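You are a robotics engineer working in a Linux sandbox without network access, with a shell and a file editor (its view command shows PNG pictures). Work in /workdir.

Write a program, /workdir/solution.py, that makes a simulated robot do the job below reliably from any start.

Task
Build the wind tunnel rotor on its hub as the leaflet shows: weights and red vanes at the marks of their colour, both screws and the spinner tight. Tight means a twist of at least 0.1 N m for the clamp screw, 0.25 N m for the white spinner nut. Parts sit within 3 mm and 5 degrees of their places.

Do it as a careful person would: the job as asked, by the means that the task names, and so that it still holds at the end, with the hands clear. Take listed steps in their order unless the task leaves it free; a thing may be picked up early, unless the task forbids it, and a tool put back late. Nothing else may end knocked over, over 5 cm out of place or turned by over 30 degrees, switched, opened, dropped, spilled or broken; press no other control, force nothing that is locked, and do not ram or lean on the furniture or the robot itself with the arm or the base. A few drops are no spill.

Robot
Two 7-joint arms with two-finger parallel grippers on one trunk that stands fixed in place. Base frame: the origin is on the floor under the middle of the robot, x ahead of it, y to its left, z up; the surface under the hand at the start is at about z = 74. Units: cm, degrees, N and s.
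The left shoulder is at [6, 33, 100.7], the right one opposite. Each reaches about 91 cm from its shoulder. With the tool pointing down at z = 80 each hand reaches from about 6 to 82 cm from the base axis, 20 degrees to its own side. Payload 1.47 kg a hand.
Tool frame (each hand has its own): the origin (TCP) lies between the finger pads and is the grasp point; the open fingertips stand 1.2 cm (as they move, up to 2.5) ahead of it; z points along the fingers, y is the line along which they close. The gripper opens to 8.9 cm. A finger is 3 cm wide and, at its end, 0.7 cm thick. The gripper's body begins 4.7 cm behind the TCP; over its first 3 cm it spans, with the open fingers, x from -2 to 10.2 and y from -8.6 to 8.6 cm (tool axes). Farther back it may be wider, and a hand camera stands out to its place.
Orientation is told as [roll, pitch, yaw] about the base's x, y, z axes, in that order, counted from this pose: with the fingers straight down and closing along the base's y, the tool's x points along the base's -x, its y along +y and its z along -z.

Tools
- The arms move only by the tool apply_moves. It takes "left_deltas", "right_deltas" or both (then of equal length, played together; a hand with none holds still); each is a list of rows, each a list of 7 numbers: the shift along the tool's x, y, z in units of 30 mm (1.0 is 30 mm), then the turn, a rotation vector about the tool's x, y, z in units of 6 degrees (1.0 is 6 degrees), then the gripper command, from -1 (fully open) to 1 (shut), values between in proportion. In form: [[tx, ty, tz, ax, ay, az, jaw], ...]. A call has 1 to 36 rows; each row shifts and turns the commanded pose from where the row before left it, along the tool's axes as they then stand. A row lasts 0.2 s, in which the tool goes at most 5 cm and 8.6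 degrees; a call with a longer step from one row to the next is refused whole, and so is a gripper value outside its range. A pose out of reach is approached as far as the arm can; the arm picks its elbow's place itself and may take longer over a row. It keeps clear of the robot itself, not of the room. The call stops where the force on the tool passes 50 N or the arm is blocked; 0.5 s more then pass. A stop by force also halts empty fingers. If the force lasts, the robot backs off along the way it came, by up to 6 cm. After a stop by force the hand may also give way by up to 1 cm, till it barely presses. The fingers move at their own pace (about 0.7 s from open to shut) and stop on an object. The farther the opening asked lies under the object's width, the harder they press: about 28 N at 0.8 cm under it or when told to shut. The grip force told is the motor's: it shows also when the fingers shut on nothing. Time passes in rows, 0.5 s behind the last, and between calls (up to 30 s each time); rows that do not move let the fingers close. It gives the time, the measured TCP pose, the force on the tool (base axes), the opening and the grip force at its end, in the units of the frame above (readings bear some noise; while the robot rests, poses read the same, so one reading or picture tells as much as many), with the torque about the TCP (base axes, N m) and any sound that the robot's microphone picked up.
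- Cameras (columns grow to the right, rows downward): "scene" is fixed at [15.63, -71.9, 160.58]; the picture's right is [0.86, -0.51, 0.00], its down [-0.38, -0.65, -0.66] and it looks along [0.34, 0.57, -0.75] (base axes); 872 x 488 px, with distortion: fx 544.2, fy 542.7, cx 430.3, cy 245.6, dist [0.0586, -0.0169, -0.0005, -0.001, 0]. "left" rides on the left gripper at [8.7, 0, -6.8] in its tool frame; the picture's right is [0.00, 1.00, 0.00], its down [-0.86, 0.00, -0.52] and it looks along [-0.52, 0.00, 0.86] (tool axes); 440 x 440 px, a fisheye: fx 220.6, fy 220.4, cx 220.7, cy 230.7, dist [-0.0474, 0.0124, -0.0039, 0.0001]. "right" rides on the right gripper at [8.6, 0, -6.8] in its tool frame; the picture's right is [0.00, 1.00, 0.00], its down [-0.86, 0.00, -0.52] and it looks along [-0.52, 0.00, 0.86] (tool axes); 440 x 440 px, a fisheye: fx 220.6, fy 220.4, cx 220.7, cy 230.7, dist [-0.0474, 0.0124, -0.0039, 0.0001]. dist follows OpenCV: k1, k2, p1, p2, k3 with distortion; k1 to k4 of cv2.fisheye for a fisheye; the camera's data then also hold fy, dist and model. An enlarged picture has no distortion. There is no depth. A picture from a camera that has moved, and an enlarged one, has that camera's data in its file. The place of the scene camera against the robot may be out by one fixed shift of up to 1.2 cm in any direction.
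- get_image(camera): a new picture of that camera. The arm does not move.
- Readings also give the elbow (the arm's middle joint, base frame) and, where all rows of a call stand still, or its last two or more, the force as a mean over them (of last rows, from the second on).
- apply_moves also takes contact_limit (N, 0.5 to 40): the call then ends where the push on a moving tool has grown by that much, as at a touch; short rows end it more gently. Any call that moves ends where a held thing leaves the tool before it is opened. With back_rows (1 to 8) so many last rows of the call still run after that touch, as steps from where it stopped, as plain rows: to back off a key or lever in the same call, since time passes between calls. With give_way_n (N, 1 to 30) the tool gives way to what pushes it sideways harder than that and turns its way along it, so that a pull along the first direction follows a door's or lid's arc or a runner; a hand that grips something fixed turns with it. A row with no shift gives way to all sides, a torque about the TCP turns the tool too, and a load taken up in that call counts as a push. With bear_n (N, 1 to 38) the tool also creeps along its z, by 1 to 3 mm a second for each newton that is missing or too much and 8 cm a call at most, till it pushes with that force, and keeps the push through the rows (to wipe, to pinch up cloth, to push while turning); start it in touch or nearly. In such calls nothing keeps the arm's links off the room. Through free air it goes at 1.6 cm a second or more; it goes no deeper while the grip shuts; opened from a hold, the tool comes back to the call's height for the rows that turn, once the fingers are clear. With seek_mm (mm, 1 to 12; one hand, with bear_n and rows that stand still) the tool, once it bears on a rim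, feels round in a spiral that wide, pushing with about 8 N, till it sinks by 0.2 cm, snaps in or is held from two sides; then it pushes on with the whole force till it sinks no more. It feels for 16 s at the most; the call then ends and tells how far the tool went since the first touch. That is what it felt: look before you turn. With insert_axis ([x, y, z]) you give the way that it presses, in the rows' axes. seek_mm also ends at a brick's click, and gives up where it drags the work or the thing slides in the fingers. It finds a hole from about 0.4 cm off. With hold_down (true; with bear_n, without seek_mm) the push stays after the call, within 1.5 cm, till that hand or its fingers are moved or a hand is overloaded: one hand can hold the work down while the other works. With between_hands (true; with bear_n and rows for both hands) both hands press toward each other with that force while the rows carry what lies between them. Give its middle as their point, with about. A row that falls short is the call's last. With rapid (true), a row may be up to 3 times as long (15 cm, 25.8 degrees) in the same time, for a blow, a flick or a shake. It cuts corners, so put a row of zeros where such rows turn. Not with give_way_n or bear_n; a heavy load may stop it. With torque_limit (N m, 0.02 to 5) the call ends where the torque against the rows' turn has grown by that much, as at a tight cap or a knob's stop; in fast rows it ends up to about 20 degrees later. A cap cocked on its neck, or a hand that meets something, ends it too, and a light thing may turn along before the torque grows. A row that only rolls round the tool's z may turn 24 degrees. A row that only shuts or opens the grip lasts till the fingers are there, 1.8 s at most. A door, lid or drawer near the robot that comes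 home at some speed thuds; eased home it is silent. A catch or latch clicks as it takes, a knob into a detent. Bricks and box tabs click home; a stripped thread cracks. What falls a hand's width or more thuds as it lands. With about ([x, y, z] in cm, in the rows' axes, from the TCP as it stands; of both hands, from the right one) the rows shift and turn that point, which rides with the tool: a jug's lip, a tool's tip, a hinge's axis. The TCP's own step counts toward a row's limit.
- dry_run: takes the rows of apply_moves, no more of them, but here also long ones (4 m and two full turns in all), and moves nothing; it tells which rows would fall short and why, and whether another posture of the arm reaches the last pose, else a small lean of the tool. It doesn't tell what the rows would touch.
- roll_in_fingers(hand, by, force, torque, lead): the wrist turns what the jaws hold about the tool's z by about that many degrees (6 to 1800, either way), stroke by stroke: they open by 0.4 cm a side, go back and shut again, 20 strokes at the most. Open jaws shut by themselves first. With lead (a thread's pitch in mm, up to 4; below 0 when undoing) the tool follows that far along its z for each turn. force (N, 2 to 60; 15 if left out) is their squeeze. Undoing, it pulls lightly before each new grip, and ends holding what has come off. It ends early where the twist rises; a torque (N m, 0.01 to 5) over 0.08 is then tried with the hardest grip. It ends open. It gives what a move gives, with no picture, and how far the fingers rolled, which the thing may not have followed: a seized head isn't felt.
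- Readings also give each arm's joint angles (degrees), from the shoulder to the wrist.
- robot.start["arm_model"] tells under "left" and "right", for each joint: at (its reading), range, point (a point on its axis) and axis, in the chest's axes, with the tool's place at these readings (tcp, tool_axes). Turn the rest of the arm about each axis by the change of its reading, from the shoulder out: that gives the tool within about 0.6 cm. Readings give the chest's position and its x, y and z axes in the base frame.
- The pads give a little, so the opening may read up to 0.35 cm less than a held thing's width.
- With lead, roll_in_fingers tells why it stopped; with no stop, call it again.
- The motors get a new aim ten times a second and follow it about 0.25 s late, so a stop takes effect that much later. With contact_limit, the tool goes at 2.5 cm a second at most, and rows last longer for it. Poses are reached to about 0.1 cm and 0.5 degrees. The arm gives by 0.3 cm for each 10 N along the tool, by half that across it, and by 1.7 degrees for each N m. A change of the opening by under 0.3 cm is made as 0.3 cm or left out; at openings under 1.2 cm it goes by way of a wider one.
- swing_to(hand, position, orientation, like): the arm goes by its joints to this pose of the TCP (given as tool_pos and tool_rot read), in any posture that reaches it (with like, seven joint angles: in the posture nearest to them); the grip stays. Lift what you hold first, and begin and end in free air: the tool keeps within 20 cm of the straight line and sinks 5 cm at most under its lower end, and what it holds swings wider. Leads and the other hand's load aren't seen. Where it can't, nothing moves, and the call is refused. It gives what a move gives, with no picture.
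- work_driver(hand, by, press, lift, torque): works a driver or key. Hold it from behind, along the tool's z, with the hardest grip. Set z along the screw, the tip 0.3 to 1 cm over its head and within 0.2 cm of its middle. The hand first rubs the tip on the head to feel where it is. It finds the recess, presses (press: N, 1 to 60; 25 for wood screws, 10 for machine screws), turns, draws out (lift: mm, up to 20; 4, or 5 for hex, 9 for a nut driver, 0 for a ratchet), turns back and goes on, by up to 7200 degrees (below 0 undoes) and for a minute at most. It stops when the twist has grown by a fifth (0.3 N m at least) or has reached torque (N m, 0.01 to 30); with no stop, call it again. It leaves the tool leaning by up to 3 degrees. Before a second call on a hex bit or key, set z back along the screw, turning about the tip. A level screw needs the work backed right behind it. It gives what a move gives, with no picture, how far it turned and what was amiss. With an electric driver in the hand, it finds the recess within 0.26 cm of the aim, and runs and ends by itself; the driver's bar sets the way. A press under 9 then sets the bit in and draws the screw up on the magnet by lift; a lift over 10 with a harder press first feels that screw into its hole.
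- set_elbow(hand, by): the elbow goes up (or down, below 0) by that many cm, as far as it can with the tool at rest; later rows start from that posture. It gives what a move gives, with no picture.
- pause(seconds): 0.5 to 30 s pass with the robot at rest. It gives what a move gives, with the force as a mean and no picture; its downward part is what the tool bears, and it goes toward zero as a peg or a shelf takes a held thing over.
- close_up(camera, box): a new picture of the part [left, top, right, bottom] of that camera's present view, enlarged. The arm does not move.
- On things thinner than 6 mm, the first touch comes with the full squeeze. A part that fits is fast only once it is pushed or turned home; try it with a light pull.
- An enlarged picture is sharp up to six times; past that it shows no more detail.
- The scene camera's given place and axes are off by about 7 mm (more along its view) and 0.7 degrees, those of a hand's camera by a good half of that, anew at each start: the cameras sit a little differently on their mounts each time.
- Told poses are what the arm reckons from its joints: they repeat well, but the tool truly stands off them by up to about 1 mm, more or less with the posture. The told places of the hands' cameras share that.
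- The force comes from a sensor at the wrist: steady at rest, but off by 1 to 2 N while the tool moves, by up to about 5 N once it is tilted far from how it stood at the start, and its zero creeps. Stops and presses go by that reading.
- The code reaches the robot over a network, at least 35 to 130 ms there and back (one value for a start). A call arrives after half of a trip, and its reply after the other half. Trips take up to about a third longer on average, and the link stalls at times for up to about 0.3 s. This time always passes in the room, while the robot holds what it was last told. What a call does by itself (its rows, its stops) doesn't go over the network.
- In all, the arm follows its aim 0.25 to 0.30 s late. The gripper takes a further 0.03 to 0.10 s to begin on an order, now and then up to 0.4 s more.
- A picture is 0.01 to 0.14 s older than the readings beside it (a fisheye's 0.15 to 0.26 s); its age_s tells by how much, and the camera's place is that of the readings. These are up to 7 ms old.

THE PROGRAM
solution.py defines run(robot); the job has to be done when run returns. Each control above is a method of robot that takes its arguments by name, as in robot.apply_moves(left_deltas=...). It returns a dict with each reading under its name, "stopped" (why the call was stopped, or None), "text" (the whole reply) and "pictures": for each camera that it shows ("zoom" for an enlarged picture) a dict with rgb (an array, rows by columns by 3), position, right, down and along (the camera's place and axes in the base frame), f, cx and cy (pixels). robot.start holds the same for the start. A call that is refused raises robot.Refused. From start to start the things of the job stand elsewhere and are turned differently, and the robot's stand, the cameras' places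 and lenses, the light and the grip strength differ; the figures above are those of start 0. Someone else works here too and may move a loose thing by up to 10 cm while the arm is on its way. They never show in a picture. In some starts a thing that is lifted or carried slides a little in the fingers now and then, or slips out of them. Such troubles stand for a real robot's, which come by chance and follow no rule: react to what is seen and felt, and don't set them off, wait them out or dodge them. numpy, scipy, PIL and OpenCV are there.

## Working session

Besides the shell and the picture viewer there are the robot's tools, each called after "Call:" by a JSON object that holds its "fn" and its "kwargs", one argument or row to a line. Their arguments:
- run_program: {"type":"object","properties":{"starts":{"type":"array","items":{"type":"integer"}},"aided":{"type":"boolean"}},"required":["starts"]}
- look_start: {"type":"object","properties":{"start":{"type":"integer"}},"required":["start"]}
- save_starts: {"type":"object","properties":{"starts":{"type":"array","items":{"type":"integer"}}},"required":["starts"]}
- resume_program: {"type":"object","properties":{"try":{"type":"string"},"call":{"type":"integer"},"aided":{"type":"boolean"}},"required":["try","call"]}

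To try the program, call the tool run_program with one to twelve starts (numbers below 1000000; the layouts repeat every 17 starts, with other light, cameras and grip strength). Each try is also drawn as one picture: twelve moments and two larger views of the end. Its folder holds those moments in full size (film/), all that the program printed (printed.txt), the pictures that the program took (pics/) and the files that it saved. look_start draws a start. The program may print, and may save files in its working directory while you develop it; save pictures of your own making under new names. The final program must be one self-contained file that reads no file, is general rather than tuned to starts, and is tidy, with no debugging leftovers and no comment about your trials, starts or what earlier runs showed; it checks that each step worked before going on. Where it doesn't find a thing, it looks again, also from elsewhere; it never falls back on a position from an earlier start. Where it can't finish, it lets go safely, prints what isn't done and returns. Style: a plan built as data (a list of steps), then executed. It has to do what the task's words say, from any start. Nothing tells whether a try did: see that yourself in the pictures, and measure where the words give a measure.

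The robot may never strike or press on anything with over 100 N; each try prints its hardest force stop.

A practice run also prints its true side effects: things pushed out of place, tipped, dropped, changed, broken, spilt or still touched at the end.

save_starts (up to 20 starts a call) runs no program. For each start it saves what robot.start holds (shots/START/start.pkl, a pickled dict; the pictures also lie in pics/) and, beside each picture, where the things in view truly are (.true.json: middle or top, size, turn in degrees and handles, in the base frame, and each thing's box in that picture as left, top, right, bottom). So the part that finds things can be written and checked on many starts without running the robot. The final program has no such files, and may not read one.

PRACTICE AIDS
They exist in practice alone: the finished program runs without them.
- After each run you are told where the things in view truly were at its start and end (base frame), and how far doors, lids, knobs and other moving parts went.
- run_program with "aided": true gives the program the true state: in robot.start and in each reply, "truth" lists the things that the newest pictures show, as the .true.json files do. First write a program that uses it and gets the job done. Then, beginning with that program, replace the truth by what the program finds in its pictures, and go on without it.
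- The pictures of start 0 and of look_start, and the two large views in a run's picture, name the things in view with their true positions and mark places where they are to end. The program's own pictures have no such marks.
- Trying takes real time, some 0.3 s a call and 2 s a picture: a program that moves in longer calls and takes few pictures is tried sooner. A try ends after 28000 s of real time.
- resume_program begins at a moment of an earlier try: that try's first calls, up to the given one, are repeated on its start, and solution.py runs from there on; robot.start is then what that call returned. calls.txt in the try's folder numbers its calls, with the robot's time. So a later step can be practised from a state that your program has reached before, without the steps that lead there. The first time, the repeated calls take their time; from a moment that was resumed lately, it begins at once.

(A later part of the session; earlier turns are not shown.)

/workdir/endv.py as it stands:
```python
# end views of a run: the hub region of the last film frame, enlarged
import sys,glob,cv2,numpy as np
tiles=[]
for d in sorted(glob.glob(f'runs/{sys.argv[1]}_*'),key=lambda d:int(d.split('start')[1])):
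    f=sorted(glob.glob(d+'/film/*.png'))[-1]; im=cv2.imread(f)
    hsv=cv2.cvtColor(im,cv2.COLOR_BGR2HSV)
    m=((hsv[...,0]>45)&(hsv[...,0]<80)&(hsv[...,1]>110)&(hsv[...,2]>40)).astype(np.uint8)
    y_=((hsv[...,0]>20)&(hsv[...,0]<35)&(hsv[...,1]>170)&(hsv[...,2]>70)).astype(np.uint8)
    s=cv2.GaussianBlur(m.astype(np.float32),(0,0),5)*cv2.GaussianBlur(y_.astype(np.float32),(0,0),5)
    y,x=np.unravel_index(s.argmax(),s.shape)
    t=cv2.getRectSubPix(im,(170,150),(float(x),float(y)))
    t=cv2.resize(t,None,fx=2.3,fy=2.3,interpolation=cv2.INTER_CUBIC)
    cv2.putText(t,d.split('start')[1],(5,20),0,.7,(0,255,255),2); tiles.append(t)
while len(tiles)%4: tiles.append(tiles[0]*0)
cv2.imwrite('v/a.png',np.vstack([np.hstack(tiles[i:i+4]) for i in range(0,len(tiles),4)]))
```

Call:
{"fn": "run_program", "kwargs": {
  "starts": [152,153,154,155,156,157,158,159,160,161,162,163]
}}

```text
start 152: the program ran to its end; ended at 1978 s after 789 calls; force stops 0; side effects: none; picture: runs/048_start152/film.png
truly, at the start (base frame, cm): brass balance weight middle [29.9, 32.9, 75.4], turned 117.0 degrees; brass balance weight middle [30.9, 22.5, 75.4], turned 152.0 degrees; blue balance weight middle [29.9, 27.3, 75.4], turned -134.0 degrees; blue balance weight middle [37.4, 8.4, 75.4], turned -46.0 degrees; steel dowel pin middle [40.5, 31.6, 76.8], turned -90.0 degrees; steel dowel pin middle [40.5, 27.4, 76.8], turned -90.0 degrees; black rotor vane middle [50.0, -30.1, 76.6], turned -84.0 degrees; black rotor vane middle [69.7, -31.2, 75.2], turned 2.0 degrees; red gauge vane middle [41.7, -31.1, 76.6], turned -84.0 degrees; black rotor vane middle [54.2, -29.6, 76.6], turned -84.0 degrees; black rotor vane middle [67.9, -12.3, 75.1], turned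 16.0 degrees; black rotor vane middle [39.8, -12.9, 75.1], turned 164.0 degrees; red gauge vane middle [58.4, -29.2, 76.6], turned -84.0 degrees; black rotor vane middle [42.2, -19.1, 75.1], turned -16.0 degrees; rotor clamp disc middle [57.8, 19.7, 75.0], turned 139.0 degrees; yellow power ring middle [41.9, 48.1, 74.9], turned -148.0 degrees
truly, at the end (base frame, cm): brass balance weight middle [53.4, -4.3, 80.4], turned 82.0 degrees; brass balance weight middle [48.3, -4.6, 80.4], turned -16.0 degrees; blue balance weight middle [47.9, 0.5, 80.4], turned 84.0 degrees; blue balance weight middle [53.1, 0.8, 80.4], turned -44.0 degrees; steel dowel pin middle [47.0, -2.1, 81.3], turned -20.0 degrees; steel dowel pin middle [54.2, -1.7, 81.2], turned 115.0 degrees; black rotor vane middle [47.0, -12.4, 80.5], turned -109.0 degrees; black rotor vane middle [61.1, -5.6, 80.5], turned -19.0 degrees; red gauge vane middle [40.6, -6.8, 80.6], turned -154.0 degrees; black rotor vane middle [55.5, -11.9, 80.5], turned -64.0 degrees; black rotor vane middle [40.1, 1.7, 80.6], turned 161.0 degrees; black rotor vane middle [54.2, 8.6, 80.6], turned 72.0 degrees; red gauge vane middle [60.7, 2.9, 80.6], turned 26.0 degrees; black rotor vane middle [45.8, 8.1, 80.5], turned 116.0 degrees; rotor clamp disc middle [50.7, -1.9, 83.0], turned 93.0 degrees; yellow power ring middle [50.6, -1.9, 85.0], turned 42.0 degrees
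The rotor is built.

start 153: the program ran to its end; ended at 1859 s after 782 calls; force stops 0; side effects: none; picture: runs/048_start153/film.png
truly, at the start (base frame, cm): brass balance weight middle [32.3, 41.5, 75.4], turned -33.0 degrees; brass balance weight middle [36.3, 12.9, 76.0], turned -51.0 degrees; blue balance weight middle [37.5, 31.7, 75.4], turned 97.0 degrees; blue balance weight middle [38.9, 9.6, 76.0], turned -51.0 degrees; steel dowel pin middle [49.7, 24.7, 76.2], turned -67.0 degrees; steel dowel pin middle [36.9, 18.8, 76.8], turned -51.0 degrees; black rotor vane middle [58.2, -33.3, 76.6], turned -76.0 degrees; black rotor vane middle [70.4, -30.3, 76.6], turned -76.0 degrees; red gauge vane middle [43.5, -16.6, 75.1], turned 77.0 degrees; black rotor vane middle [62.2, -32.3, 76.6], turned -76.0 degrees; black rotor vane middle [74.5, -29.3, 76.6], turned -76.0 degrees; black rotor vane middle [54.1, -34.3, 76.6], turned -76.0 degrees; red gauge vane middle [67.1, -3.5, 75.1], turned 136.0 degrees; black rotor vane middle [45.5, -27.4, 75.1], turned 14.0 degrees; rotor clamp disc middle [61.4, 15.4, 75.0], turned 8.0 degrees; yellow power ring middle [47.4, 31.1, 74.9], turned 30.0 degrees
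truly, at the end (base frame, cm): brass balance weight middle [57.5, -8.1, 80.4], turned 48.0 degrees; brass balance weight middle [52.6, -9.3, 80.4], turned -39.0 degrees; blue balance weight middle [51.3, -4.3, 80.4], turned -7.0 degrees; blue balance weight middle [56.3, -3.1, 80.4], turned -38.0 degrees; steel dowel pin middle [57.9, -5.4, 81.2], turned 12.0 degrees; steel dowel pin middle [51.0, -7.1, 81.2], turned -82.0 degrees; black rotor vane middle [47.8, 2.6, 80.6], turned 127.0 degrees; black rotor vane middle [61.1, -15.1, 80.5], turned -53.0 degrees; red gauge vane middle [45.6, -12.8, 80.6], turned -143.0 degrees; black rotor vane middle [52.8, -17.2, 80.5], turned -98.0 degrees; black rotor vane middle [65.4, -7.8, 80.5], turned -8.0 degrees; black rotor vane middle [43.5, -4.6, 80.5], turned 172.0 degrees; red gauge vane middle [63.3, 0.4, 80.6], turned 37.0 degrees; black rotor vane middle [56.1, 4.8, 80.5], turned 82.0 degrees; rotor clamp disc middle [54.5, -6.2, 83.0], turned 104.0 degrees; yellow power ring middle [54.4, -6.3, 85.0], turned -9.0 degrees
fit green ring 1: the fingers met something on their way to the green ring
The rotor is built.

start 154: the program ran to its end; ended at 2176 s after 853 calls; force stops 0; side effects: none; picture: runs/048_start154/film.png
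truly, at the start (base frame, cm): brass balance weight middle [33.4, 19.1, 76.0], turned -76.0 degrees; brass balance weight middle [30.1, 8.5, 75.4], turned 18.0 degrees; blue balance weight middle [34.4, 15.0, 76.0], turned -76.0 degrees; blue balance weight middle [38.8, -0.3, 75.4], turned -139.0 degrees; steel dowel pin middle [37.4, 20.1, 76.8], turned -76.0 degrees; steel dowel pin middle [38.5, 16.0, 76.8], turned -76.0 degrees; black rotor vane middle [53.8, -33.7, 75.1], turned -172.0 degrees; black rotor vane middle [70.9, -40.3, 76.6], turned -77.0 degrees; red gauge vane middle [50.4, -45.1, 76.6], turned -77.0 degrees; black rotor vane middle [62.7, -42.2, 76.6], turned -77.0 degrees; black rotor vane middle [77.4, -12.5, 75.1], turned 79.0 degrees; black rotor vane middle [54.5, -44.1, 76.6], turned -77.0 degrees; red gauge vane middle [68.4, -24.8, 75.1], turned 54.0 degrees; black rotor vane middle [48.8, -26.7, 75.2], turned 27.0 degrees; rotor clamp disc middle [56.1, 18.3, 75.0], turned 110.0 degrees; yellow power ring middle [42.9, 36.3, 74.9], turned 131.0 degrees
truly, at the end (base frame, cm): brass balance weight middle [59.4, -17.5, 80.4], turned 95.0 degrees; brass balance weight middle [54.5, -18.6, 80.4], turned 116.0 degrees; blue balance weight middle [53.3, -13.7, 80.4], turned 95.0 degrees; blue balance weight middle [58.2, -12.5, 80.4], turned -6.0 degrees; steel dowel pin middle [52.8, -16.4, 81.2], turned -102.0 degrees; steel dowel pin middle [59.9, -14.8, 81.2], turned 167.0 degrees; black rotor vane middle [49.8, -6.6, 80.6], turned 126.0 degrees; black rotor vane middle [62.9, -24.6, 80.5], turned -54.0 degrees; red gauge vane middle [47.4, -22.1, 80.5], turned -144.0 degrees; black rotor vane middle [54.6, -26.5, 80.5], turned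 -99.0 degrees; black rotor vane middle [58.1, -4.6, 80.5], turned 81.0 degrees; black rotor vane middle [45.4, -13.8, 80.5], turned 171.0 degrees; red gauge vane middle [65.4, -9.1, 80.6], turned 35.0 degrees; black rotor vane middle [67.3, -17.3, 80.6], turned -9.0 degrees; rotor clamp disc middle [56.4, -15.6, 83.0], turned 103.0 degrees; yellow power ring middle [56.3, -15.6, 85.0], turned -30.0 degrees
fit dowel pin 1: the dowel pin slipped out of the right hand
start the spinner on its thread: the spinner is not where it was
The rotor is built.

start 155: the program ran to its end; ended at 1984 s after 798 calls; force stops 0; side effects: none; picture: runs/048_start155/film.png
truly, at the start (base frame, cm): brass balance weight middle [46.3, 46.1, 75.4], turned -178.0 degrees; brass balance weight middle [35.4, 28.1, 75.4], turned 158.0 degrees; blue balance weight middle [31.8, 39.3, 75.4], turned -44.0 degrees; blue balance weight middle [53.6, 19.0, 75.4], turned 30.0 degrees; steel dowel pin middle [41.2, 47.3, 76.2], turned 42.0 degrees; steel dowel pin middle [42.0, 36.4, 76.8], turned -82.0 degrees; black rotor vane middle [62.0, -20.5, 76.6], turned -81.0 degrees; black rotor vane middle [74.4, -18.6, 76.6], turned -81.0 degrees; red gauge vane middle [53.7, -21.8, 76.6], turned -81.0 degrees; black rotor vane middle [50.8, -7.0, 75.1], turned 142.0 degrees; black rotor vane middle [76.2, -2.2, 75.1], turned 26.0 degrees; black rotor vane middle [57.8, -21.1, 76.6], turned -81.0 degrees; red gauge vane middle [70.3, -19.2, 76.6], turned -81.0 degrees; black rotor vane middle [49.5, -22.4, 76.6], turned -81.0 degrees; rotor clamp disc middle [66.3, 24.7, 75.0], turned -64.0 degrees; yellow power ring middle [64.6, 45.4, 74.9], turned -71.0 degrees
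truly, at the end (base frame, cm): brass balance weight middle [59.7, 4.4, 80.4], turned -88.0 degrees; brass balance weight middle [54.6, 3.7, 80.4], turned -3.0 degrees; blue balance weight middle [53.9, 8.7, 80.4], turned 162.0 degrees; blue balance weight middle [59.0, 9.4, 80.4], turned 137.0 degrees; steel dowel pin middle [53.3, 6.1, 81.2], turned 12.0 degrees; steel dowel pin middle [60.4, 7.1, 81.2], turned 16.0 degrees; black rotor vane middle [54.1, -4.1, 80.5], turned -104.0 degrees; black rotor vane middle [62.5, -2.9, 80.5], turned -59.0 degrees; red gauge vane middle [47.3, 0.9, 80.6], turned -149.0 degrees; black rotor vane middle [59.6, 17.4, 80.5], turned 75.0 degrees; black rotor vane middle [51.2, 16.1, 80.6], turned 121.0 degrees; black rotor vane middle [46.1, 9.4, 80.5], turned 166.0 degrees; red gauge vane middle [66.4, 12.3, 80.6], turned 31.0 degrees; black rotor vane middle [67.6, 3.9, 80.5], turned -14.0 degrees; rotor clamp disc middle [56.9, 6.6, 83.0], turned 98.0 degrees; yellow power ring middle [56.9, 6.6, 85.0], turned 3.0 degrees
start the spinner on its thread: the right arm met something on its way
start the spinner on its thread: the spinner has not caught its thread
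The rotor is built.

start 156: the program ran to its end; ended at 2042 s after 838 calls; force stops 0; side effects: none; picture: runs/048_start156/film.png
truly, at the start (base frame, cm): brass balance weight middle [27.9, 15.4, 75.4], turned -176.0 degrees; brass balance weight middle [31.5, 1.4, 75.4], turned -83.0 degrees; blue balance weight middle [32.6, 14.8, 76.0], turned -81.0 degrees; blue balance weight middle [36.9, -3.2, 75.4], turned 45.0 degrees; steel dowel pin middle [40.8, 24.7, 76.2], turned -157.0 degrees; steel dowel pin middle [36.8, 15.5, 76.8], turned -81.0 degrees; black rotor vane middle [52.2, -40.5, 76.6], turned -80.0 degrees; black rotor vane middle [65.4, -13.2, 75.1], turned 53.0 degrees; red gauge vane middle [38.5, -20.6, 75.1], turned 50.0 degrees; black rotor vane middle [56.3, -39.7, 76.6], turned -80.0 degrees; black rotor vane middle [68.7, -37.6, 76.6], turned -80.0 degrees; black rotor vane middle [48.0, -41.2, 76.6], turned -80.0 degrees; red gauge vane middle [60.5, -39.0, 76.6], turned -80.0 degrees; black rotor vane middle [38.1, -45.4, 74.8], turned -69.0 degrees; rotor clamp disc middle [54.4, 5.8, 75.0], turned 19.0 degrees; yellow power ring middle [47.6, 35.2, 74.9], turned -4.0 degrees
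truly, at the end (base frame, cm): brass balance weight middle [53.8, -18.0, 80.4], turned -26.0 degrees; brass balance weight middle [48.7, -18.7, 80.4], turned -58.0 degrees; blue balance weight middle [48.1, -13.7, 80.4], turned -104.0 degrees; blue balance weight middle [53.1, -13.0, 80.4], turned 75.0 degrees; steel dowel pin middle [47.4, -16.3, 81.2], turned -84.0 degrees; steel dowel pin middle [54.5, -15.3, 81.3], turned 137.0 degrees; black rotor vane middle [45.2, -6.3, 80.6], turned 121.0 degrees; black rotor vane middle [53.7, -5.1, 80.5], turned 75.0 degrees; red gauge vane middle [60.4, -10.2, 80.6], turned 31.0 degrees; black rotor vane middle [48.1, -26.6, 80.5], turned -104.0 degrees; black rotor vane middle [56.6, -25.3, 80.5], turned -59.0 degrees; black rotor vane middle [40.2, -13.0, 80.5], turned 165.0 degrees; red gauge vane middle [41.4, -21.5, 80.6], turned -149.0 degrees; black rotor vane middle [61.7, -18.6, 80.5], turned -15.0 degrees; rotor clamp disc middle [50.9, -15.9, 83.0], turned 98.0 degrees; yellow power ring middle [51.0, -15.9, 85.0], turned -60.0 degrees
fit dowel pin 2: the fingers closed to 0.0 cm, which is not the dowel pin's width
The rotor is built.

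start 157: the program ran to its end; ended at 1938 s after 765 calls; force stops 0; side effects: none; picture: runs/048_start157/film.png
truly, at the start (base frame, cm): brass balance weight middle [42.4, 31.1, 75.4], turned -169.0 degrees; brass balance weight middle [39.8, 15.7, 76.0], turned -107.0 degrees; blue balance weight middle [33.4, 21.8, 75.4], turned 57.0 degrees; blue balance weight middle [31.9, 15.1, 75.4], turned -33.0 degrees; steel dowel pin middle [41.3, 37.6, 76.2], turned 6.0 degrees; steel dowel pin middle [33.2, 26.9, 76.2], turned 14.0 degrees; black rotor vane middle [44.7, -38.8, 76.6], turned -99.0 degrees; black rotor vane middle [67.2, -22.4, 75.1], turned -97.0 degrees; red gauge vane middle [36.4, -37.5, 76.6], turned -99.0 degrees; black rotor vane middle [50.7, -23.8, 75.1], turned 138.0 degrees; black rotor vane middle [61.3, -41.4, 76.6], turned -99.0 degrees; black rotor vane middle [40.5, -38.1, 76.6], turned -99.0 degrees; red gauge vane middle [53.0, -40.1, 76.6], turned -99.0 degrees; black rotor vane middle [34.6, -19.8, 75.1], turned 80.0 degrees; rotor clamp disc middle [63.7, 2.5, 75.0], turned 179.0 degrees; yellow power ring middle [50.7, 46.8, 74.9], turned 88.0 degrees
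truly, at the end (base frame, cm): brass balance weight middle [52.1, -12.3, 80.4], turned 45.0 degrees; brass balance weight middle [47.0, -12.1, 80.4], turned -9.0 degrees; blue balance weight middle [47.1, -7.0, 80.4], turned 22.0 degrees; blue balance weight middle [52.2, -7.1, 80.4], turned 164.0 degrees; steel dowel pin middle [46.0, -9.5, 81.2], turned -48.0 degrees; steel dowel pin middle [53.2, -9.7, 81.2], turned -146.0 degrees; black rotor vane middle [45.1, -19.7, 80.5], turned -114.0 degrees; black rotor vane middle [45.7, 0.8, 80.6], turned 110.0 degrees; red gauge vane middle [39.2, -13.6, 80.5], turned -159.0 degrees; black rotor vane middle [54.1, 0.5, 80.6], turned 66.0 degrees; black rotor vane middle [53.6, -20.0, 80.5], turned -69.0 degrees; black rotor vane middle [39.5, -5.1, 80.6], turned 156.0 degrees; red gauge vane middle [59.9, -5.7, 80.6], turned 21.0 degrees; black rotor vane middle [59.7, -14.1, 80.6], turned -24.0 degrees; rotor clamp disc middle [49.6, -9.7, 83.0], turned -92.0 degrees; yellow power ring middle [49.6, -9.6, 85.0], turned 17.0 degrees
The rotor is built.

start 158: the program ran to its end; ended at 1902 s after 784 calls; force stops 0; side effects: none; picture: runs/048_start158/film.png
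truly, at the start (base frame, cm): brass balance weight middle [43.3, 22.0, 75.4], turned -14.0 degrees; brass balance weight middle [52.8, 15.1, 76.0], turned -60.0 degrees; blue balance weight middle [50.7, 18.7, 76.0], turned -60.0 degrees; blue balance weight middle [48.2, -1.3, 75.4], turned -54.0 degrees; steel dowel pin middle [52.2, 24.5, 76.8], turned -60.0 degrees; steel dowel pin middle [54.3, 20.9, 76.8], turned -60.0 degrees; black rotor vane middle [58.6, -39.7, 76.6], turned -90.0 degrees; black rotor vane middle [71.2, -39.5, 76.6], turned -90.0 degrees; red gauge vane middle [50.2, -39.7, 76.6], turned -90.0 degrees; black rotor vane middle [62.8, -39.6, 76.6], turned -90.0 degrees; black rotor vane middle [79.1, -37.4, 74.9], turned 87.0 degrees; black rotor vane middle [54.4, -39.7, 76.6], turned -90.0 degrees; red gauge vane middle [71.9, -27.6, 75.1], turned -163.0 degrees; black rotor vane middle [44.9, -44.5, 75.2], turned -91.0 degrees; rotor clamp disc middle [72.5, 5.5, 75.0], turned 77.0 degrees; yellow power ring middle [75.5, 21.6, 74.9], turned 35.0 degrees
truly, at the end (base frame, cm): brass balance weight middle [63.0, -15.4, 80.4], turned -141.0 degrees; blue balance weight middle [57.9, -10.3, 80.4], turned -82.0 degrees; blue balance weight middle [63.0, -10.3, 80.4], turned 165.0 degrees; steel dowel pin middle [56.9, -12.9, 81.2], turned 9.0 degrees; steel dowel pin middle [64.1, -12.8, 81.2], turned -21.0 degrees; black rotor vane middle [56.1, -2.6, 80.5], turned 113.0 degrees; black rotor vane middle [56.3, -23.1, 80.5], turned -112.0 degrees; red gauge vane middle [50.2, -17.2, 80.5], turned -157.0 degrees; black rotor vane middle [64.6, -2.6, 80.5], turned 68.0 degrees; black rotor vane middle [70.7, -17.0, 80.5], turned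 -22.0 degrees; black rotor vane middle [50.2, -8.7, 80.5], turned 158.0 degrees; red gauge vane middle [70.6, -8.5, 80.6], turned 23.0 degrees; black rotor vane middle [64.8, -23.0, 80.5], turned -67.0 degrees; rotor clamp disc middle [60.5, -12.9, 83.0], turned -89.0 degrees; yellow power ring middle [60.5, -12.9, 85.0], turned -1.0 degrees; green radio ring middle [60.4, -12.8, 86.5], turned -2.0 degrees
The rotor is built.

start 159: the program ran to its end; ended at 2026 s after 813 calls; force stops 0; side effects: none; picture: runs/048_start159/film.png
truly, at the start (base frame, cm): brass balance weight middle [46.0, 22.0, 75.4], turned -128.0 degrees; brass balance weight middle [53.8, 20.3, 76.0], turned -109.0 degrees; blue balance weight middle [45.0, 9.0, 75.4], turned 21.0 degrees; blue balance weight middle [43.7, 18.0, 75.4], turned -29.0 degrees; steel dowel pin middle [47.5, 17.0, 76.2], turned -40.0 degrees; steel dowel pin middle [59.1, 23.0, 76.8], turned -109.0 degrees; black rotor vane middle [56.3, -38.8, 76.6], turned -90.0 degrees; black rotor vane middle [68.9, -38.7, 76.6], turned -90.0 degrees; red gauge vane middle [47.9, -38.8, 76.6], turned -90.0 degrees; black rotor vane middle [61.6, -27.4, 75.1], turned -144.0 degrees; black rotor vane middle [82.5, -34.8, 75.1], turned -72.0 degrees; black rotor vane middle [52.1, -38.8, 76.6], turned -90.0 degrees; red gauge vane middle [64.7, -38.7, 76.6], turned -90.0 degrees; black rotor vane middle [48.0, -26.6, 75.1], turned -6.0 degrees; rotor clamp disc middle [73.4, 12.5, 75.0], turned -89.0 degrees; yellow power ring middle [74.1, 32.7, 74.9], turned 126.0 degrees
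truly, at the end (base frame, cm): brass balance weight middle [62.8, -13.2, 80.4], turned 103.0 degrees; brass balance weight middle [57.6, -13.1, 80.4], turned -24.0 degrees; blue balance weight middle [62.9, -8.2, 80.4], turned 127.0 degrees; blue balance weight middle [57.8, -8.0, 80.4], turned -46.0 degrees; steel dowel pin middle [63.9, -10.7, 81.2], turned -76.0 degrees; steel dowel pin middle [56.7, -10.5, 81.2], turned -114.0 degrees; black rotor vane middle [55.7, -20.7, 80.5], turned -114.0 degrees; black rotor vane middle [64.2, -21.0, 80.5], turned -69.0 degrees; red gauge vane middle [49.9, -14.6, 80.6], turned -159.0 degrees; black rotor vane middle [64.8, -0.5, 80.6], turned 66.0 degrees; black rotor vane middle [70.4, -15.2, 80.5], turned -24.0 degrees; black rotor vane middle [50.2, -6.1, 80.5], turned 156.0 degrees; red gauge vane middle [70.7, -6.7, 80.5], turned 21.0 degrees; black rotor vane middle [56.3, -0.3, 80.6], turned 111.0 degrees; rotor clamp disc middle [60.2, -10.6, 83.0], turned -91.0 degrees; yellow power ring middle [60.3, -10.6, 85.0], turned -155.0 degrees
fit black vane 6: the right forearm has no room on the way to the black vane
The rotor is built.

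start 160: the program ran to its end; ended at 2277 s after 910 calls; force stops 0; side effects: none; picture: runs/048_start160/film.png
truly, at the start (base frame, cm): brass balance weight middle [33.0, 17.3, 75.4], turned -167.0 degrees; brass balance weight middle [29.8, 20.3, 75.4], turned 83.0 degrees; blue balance weight middle [33.8, 25.7, 75.4], turned -77.0 degrees; blue balance weight middle [32.3, 5.7, 75.4], turned -16.0 degrees; steel dowel pin middle [33.7, 22.3, 76.2], turned -159.0 degrees; steel dowel pin middle [44.7, 27.8, 76.8], turned -72.0 degrees; black rotor vane middle [58.6, -33.8, 76.6], turned -85.0 degrees; black rotor vane middle [71.5, -11.9, 75.1], turned -11.0 degrees; red gauge vane middle [38.4, -23.7, 75.1], turned 160.0 degrees; black rotor vane middle [62.8, -33.5, 76.6], turned -85.0 degrees; black rotor vane middle [80.2, -37.2, 75.1], turned -87.0 degrees; black rotor vane middle [54.4, -34.2, 76.6], turned -85.0 degrees; red gauge vane middle [67.0, -33.1, 76.6], turned -85.0 degrees; black rotor vane middle [44.6, -39.6, 75.2], turned -79.0 degrees; rotor clamp disc middle [61.1, 12.9, 75.0], turned -170.0 degrees; yellow power ring middle [65.3, 27.4, 74.9], turned -9.0 degrees
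truly, at the end (base frame, cm): brass balance weight middle [46.9, -9.2, 80.4], turned -75.0 degrees; brass balance weight middle [52.0, -8.5, 80.4], turned 61.0 degrees; blue balance weight middle [46.2, -4.2, 80.4], turned -32.0 degrees; blue balance weight middle [51.3, -3.5, 80.4], turned 119.0 degrees; steel dowel pin middle [52.7, -5.8, 81.3], turned 51.0 degrees; steel dowel pin middle [45.6, -6.9, 81.2], turned 1.0 degrees; black rotor vane middle [38.3, -3.7, 80.5], turned 167.0 degrees; black rotor vane middle [51.8, 4.4, 80.5], turned 76.0 degrees; red gauge vane middle [58.6, -0.6, 80.5], turned 31.0 degrees; black rotor vane middle [46.5, -17.1, 80.5], turned -103.0 degrees; black rotor vane middle [59.9, -9.0, 80.6], turned -13.0 degrees; black rotor vane middle [43.4, 3.2, 80.6], turned 121.0 degrees; red gauge vane middle [39.6, -12.0, 80.5], turned -149.0 degrees; black rotor vane middle [54.8, -15.8, 80.6], turned -59.0 degrees; rotor clamp disc middle [49.1, -6.3, 83.0], turned -82.0 degrees; yellow power ring middle [49.1, -6.3, 85.0], turned -39.0 degrees
fit red vane 1: the red vane slipped out of the left hand
The rotor is built.

start 161: the program ran to its end; ended at 1888 s after 764 calls; force stops 0; side effects: none; picture: runs/048_start161/film.png
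truly, at the start (base frame, cm): brass balance weight middle [44.1, 11.2, 75.4], turned -48.0 degrees; brass balance weight middle [55.9, -2.2, 76.0], turned -76.0 degrees; blue balance weight middle [38.5, -4.0, 75.4], turned 50.0 degrees; blue balance weight middle [40.9, -24.4, 75.4], turned 118.0 degrees; steel dowel pin middle [58.0, 6.9, 76.8], turned -76.0 degrees; steel dowel pin middle [59.0, 2.9, 76.8], turned -76.0 degrees; black rotor vane middle [43.9, -55.1, 76.6], turned -107.0 degrees; black rotor vane middle [56.0, -58.7, 76.6], turned -107.0 degrees; red gauge vane middle [35.2, -37.9, 75.1], turned 122.0 degrees; black rotor vane middle [47.9, -56.3, 76.6], turned -107.0 degrees; black rotor vane middle [60.4, -62.0, 76.3], turned 78.0 degrees; black rotor vane middle [39.9, -53.9, 76.6], turned -107.0 degrees; red gauge vane middle [53.2, -41.8, 75.1], turned 140.0 degrees; black rotor vane middle [31.8, -51.5, 76.6], turned -107.0 degrees; rotor clamp disc middle [82.4, 19.4, 75.0], turned -152.0 degrees; yellow power ring middle [59.4, -15.7, 74.9], turned 85.0 degrees
truly, at the end (base frame, cm): brass balance weight middle [54.4, -30.1, 80.4], turned 170.0 degrees; brass balance weight middle [49.5, -29.0, 80.4], turned 24.0 degrees; blue balance weight middle [50.6, -24.1, 80.4], turned -85.0 degrees; blue balance weight middle [55.6, -25.2, 80.4], turned -8.0 degrees; steel dowel pin middle [49.0, -26.3, 81.2], turned 144.0 degrees; steel dowel pin middle [56.0, -27.9, 81.2], turned -110.0 degrees; black rotor vane middle [43.5, -20.7, 80.5], turned 144.0 degrees; black rotor vane middle [54.4, -38.1, 80.5], turned -80.0 degrees; red gauge vane middle [41.6, -29.0, 80.6], turned -171.0 degrees; black rotor vane middle [58.9, -18.1, 80.5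], turned 55.0 degrees; black rotor vane middle [61.6, -33.6, 80.5], turned -35.0 degrees; black rotor vane middle [50.7, -16.2, 80.5], turned 100.0 degrees; red gauge vane middle [63.5, -25.3, 80.5], turned 10.0 degrees; black rotor vane middle [46.1, -36.1, 80.5], turned -126.0 degrees; rotor clamp disc middle [52.5, -27.2, 83.0], turned -103.0 degrees; yellow power ring middle [52.6, -27.1, 85.0], turned 143.0 degrees
fit screw 2: the fingers closed to 1.1 cm, which is not the screw's width
The rotor is built.

start 162: the program ran to its end; ended at 1717 s after 701 calls; force stops 0; side effects: none; picture: runs/048_start162/film.png
truly, at the start (base frame, cm): brass balance weight middle [38.3, 26.3, 75.4], turned -175.0 degrees; brass balance weight middle [43.3, 10.6, 76.0], turned -76.0 degrees; blue balance weight middle [42.3, 14.7, 76.0], turned -76.0 degrees; blue balance weight middle [30.7, 6.4, 75.4], turned 83.0 degrees; steel dowel pin middle [31.5, 17.3, 76.2], turned -55.0 degrees; steel dowel pin middle [46.4, 15.7, 76.8], turned -76.0 degrees; black rotor vane middle [38.5, -25.3, 75.1], turned -19.0 degrees; black rotor vane middle [62.6, -39.3, 76.6], turned -80.0 degrees; red gauge vane middle [41.9, -43.0, 76.6], turned -80.0 degrees; black rotor vane middle [54.3, -40.7, 76.6], turned -80.0 degrees; black rotor vane middle [61.3, -22.5, 74.9], turned 128.0 degrees; black rotor vane middle [46.1, -42.2, 76.6], turned -80.0 degrees; red gauge vane middle [58.5, -40.0, 76.6], turned -80.0 degrees; black rotor vane middle [37.8, -43.7, 76.6], turned -80.0 degrees; rotor clamp disc middle [61.6, 7.4, 75.0], turned -81.0 degrees; yellow power ring middle [53.4, 28.4, 74.9], turned -108.0 degrees
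truly, at the end (base frame, cm): brass balance weight middle [52.2, -13.6, 80.4], turned 50.0 degrees; brass balance weight middle [47.1, -14.2, 80.4], turned -75.0 degrees; blue balance weight middle [51.6, -8.6, 80.4], turned -76.0 degrees; blue balance weight middle [46.6, -9.1, 80.4], turned 66.0 degrees; steel dowel pin middle [45.8, -11.8, 81.2], turned -99.0 degrees; steel dowel pin middle [53.0, -11.0, 81.3], turned -107.0 degrees; black rotor vane middle [44.0, -1.7, 80.5], turned 119.0 degrees; black rotor vane middle [54.8, -21.0, 80.6], turned -61.0 degrees; red gauge vane middle [39.7, -16.7, 80.5], turned -151.0 degrees; black rotor vane middle [46.3, -22.0, 80.5], turned -106.0 degrees; black rotor vane middle [52.5, -0.7, 80.5], turned 74.0 degrees; black rotor vane middle [38.7, -8.3, 80.5], turned 164.0 degrees; red gauge vane middle [59.1, -5.9, 80.6], turned 29.0 degrees; black rotor vane middle [60.1, -14.4, 80.5], turned -16.0 degrees; rotor clamp disc middle [49.4, -11.4, 83.0], turned -84.0 degrees; yellow power ring middle [49.4, -11.4, 85.0], turned -36.0 degrees
fit black vane 1: the clamp disc is not where it was
The rotor is built.

start 163: the program ran to its end; ended at 1847 s after 737 calls; force stops 0; side effects: none; picture: runs/048_start163/film.png
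truly, at the start (base frame, cm): brass balance weight middle [39.7, 32.4, 75.4], turned -137.0 degrees; brass balance weight middle [37.9, 12.2, 76.0], turned -97.0 degrees; blue balance weight middle [33.6, 21.7, 74.7], turned -108.0 degrees; blue balance weight middle [33.7, 12.1, 75.4], turned -80.0 degrees; steel dowel pin middle [42.1, 39.0, 76.2], turned -151.0 degrees; steel dowel pin middle [42.6, 15.9, 76.8], turned -97.0 degrees; black rotor vane middle [45.6, -38.6, 76.6], turned -95.0 degrees; black rotor vane middle [64.7, -48.0, 75.1], turned -128.0 degrees; red gauge vane middle [37.2, -37.9, 76.6], turned -95.0 degrees; black rotor vane middle [49.8, -39.0, 76.6], turned -95.0 degrees; black rotor vane middle [58.7, -30.1, 75.1], turned 167.0 degrees; black rotor vane middle [41.4, -38.2, 76.6], turned -95.0 degrees; red gauge vane middle [54.0, -39.4, 76.6], turned -95.0 degrees; black rotor vane middle [33.1, -37.5, 76.6], turned -95.0 degrees; rotor clamp disc middle [61.4, 12.5, 75.0], turned 35.0 degrees; yellow power ring middle [46.5, 27.7, 74.9], turned 1.0 degrees
truly, at the end (base frame, cm): brass balance weight middle [52.4, -14.9, 80.4], turned 65.0 degrees; brass balance weight middle [47.3, -14.5, 80.4], turned 3.0 degrees; blue balance weight middle [47.8, -9.3, 80.4], turned -174.0 degrees; blue balance weight middle [52.8, -9.8, 80.4], turned 133.0 degrees; steel dowel pin middle [46.5, -11.8, 81.2], turned 151.0 degrees; steel dowel pin middle [53.7, -12.4, 81.2], turned 107.0 degrees; black rotor vane middle [46.8, -1.5, 80.5], turned 107.0 degrees; black rotor vane middle [60.0, -17.2, 80.5], turned -28.0 degrees; red gauge vane middle [39.5, -15.4, 80.5], turned -163.0 degrees; black rotor vane middle [45.0, -22.0, 80.5],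 turned -117.0 degrees; black rotor vane middle [55.2, -2.2, 80.5], turned 62.0 degrees; black rotor vane middle [40.2, -7.0, 80.5], turned 152.0 degrees; red gauge vane middle [60.7, -8.8, 80.6], turned 17.0 degrees; black rotor vane middle [53.4, -22.7, 80.5], turned -73.0 degrees; rotor clamp disc middle [50.1, -12.1, 83.0], turned -96.0 degrees; yellow power ring middle [50.1, -12.1, 85.0], turned -146.0 degrees
The rotor is built.
```

```bash
cd /workdir && cmp solution.py final_048.py && cmp solution.py runs/048_start163/solution.py && echo "solution.py is the file that ran" && python3 endv.py 048; for d in runs/048_*; do echo $d driver:$(grep -c work_driver $d/calls.txt) roll:$(grep -c roll_in $d/calls.txt) "|" $(tail -1 $d/printed.txt); done
```

```text
solution.py is the file that ran
runs/048_start152 driver:2 roll:3 | The rotor is built.
runs/048_start153 driver:2 roll:3 | The rotor is built.
runs/048_start154 driver:2 roll:2 | The rotor is built.
runs/048_start155 driver:2 roll:2 | The rotor is built.
runs/048_start156 driver:2 roll:2 | The rotor is built.
runs/048_start157 driver:2 roll:3 | The rotor is built.
runs/048_start158 driver:2 roll:2 | The rotor is built.
runs/048_start159 driver:2 roll:3 | The rotor is built.
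runs/048_start160 driver:2 roll:3 | The rotor is built.
runs/048_start161 driver:2 roll:2 | The rotor is built.
runs/048_start162 driver:2 roll:2 | The rotor is built.
runs/048_start163 driver:2 roll:3 | The rotor is built.
```

View /workdir/v/a.png

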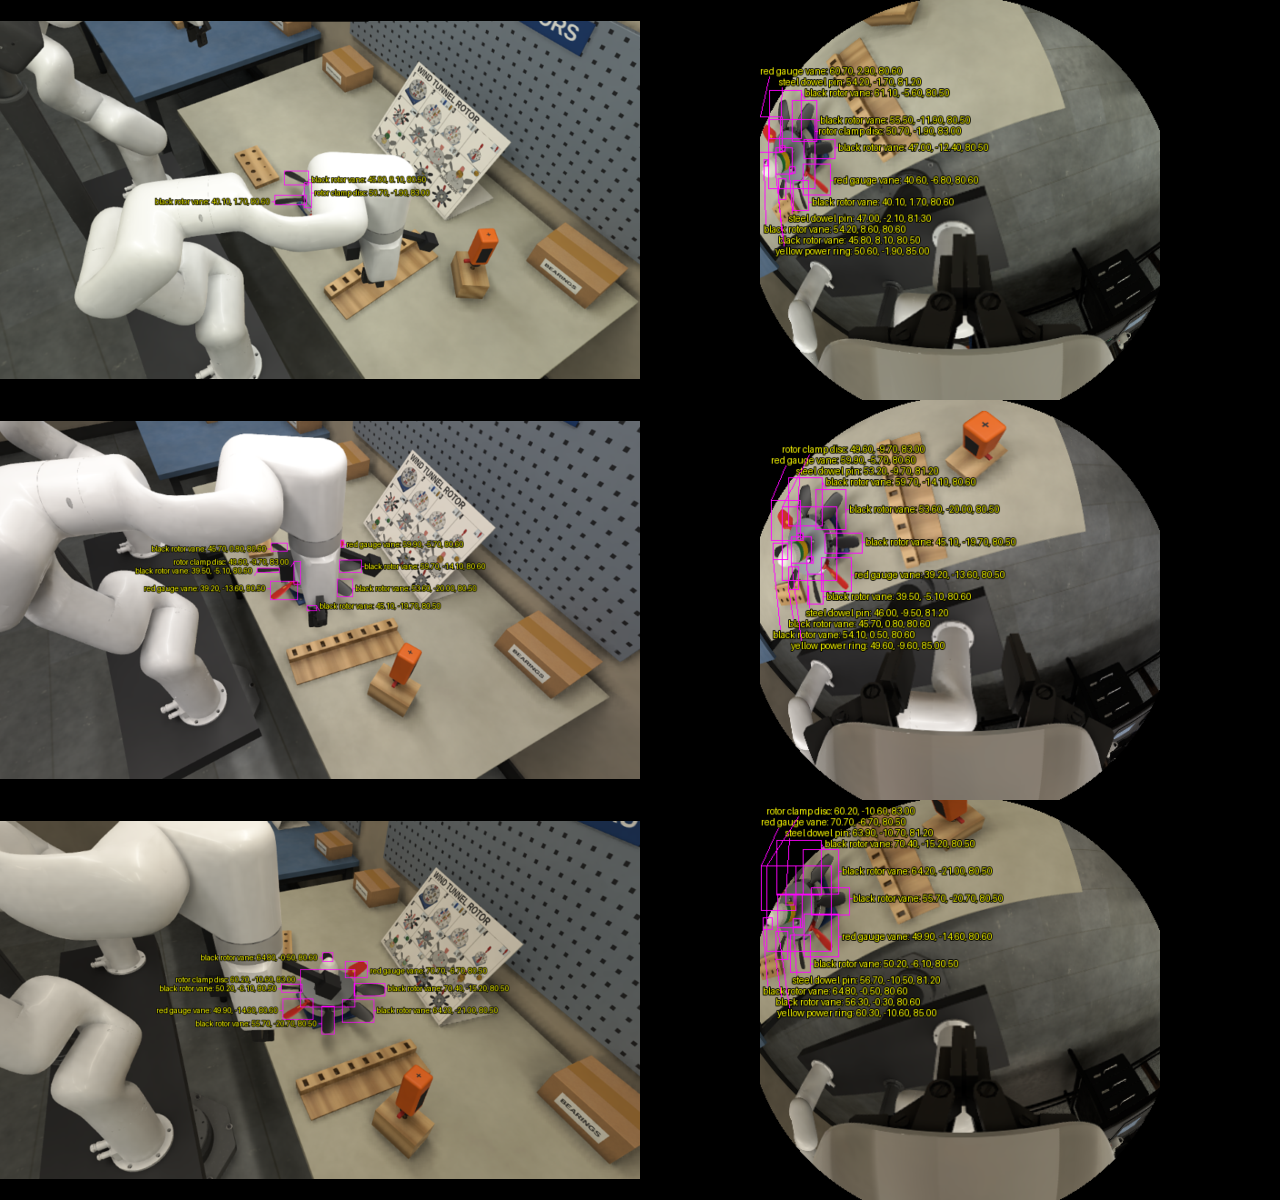

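```bash
cd /workdir && python3 -c "
import cv2,numpy as np
rows=[]
for s in (152,157,159):
    f=cv2.imread(f'runs/048_start{s}/film.png')[600:]
    rows.append(f)
cv2.imwrite('v/a.png',np.vstack(rows))"
```

```text
(no output)
```

View /workdir/v/a.png

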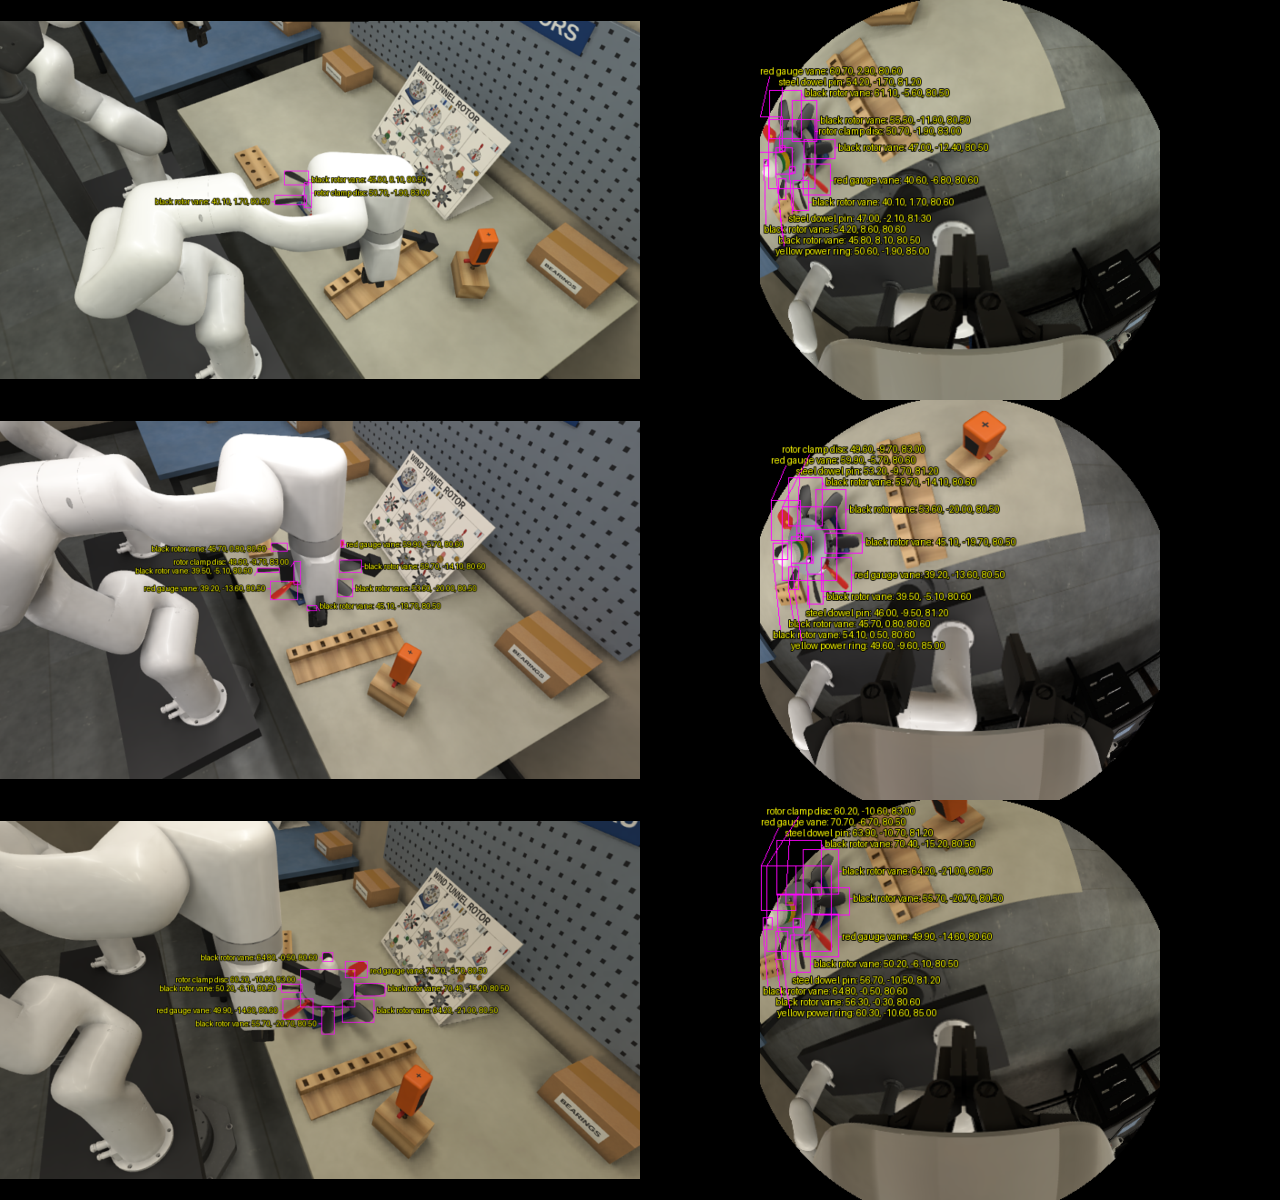

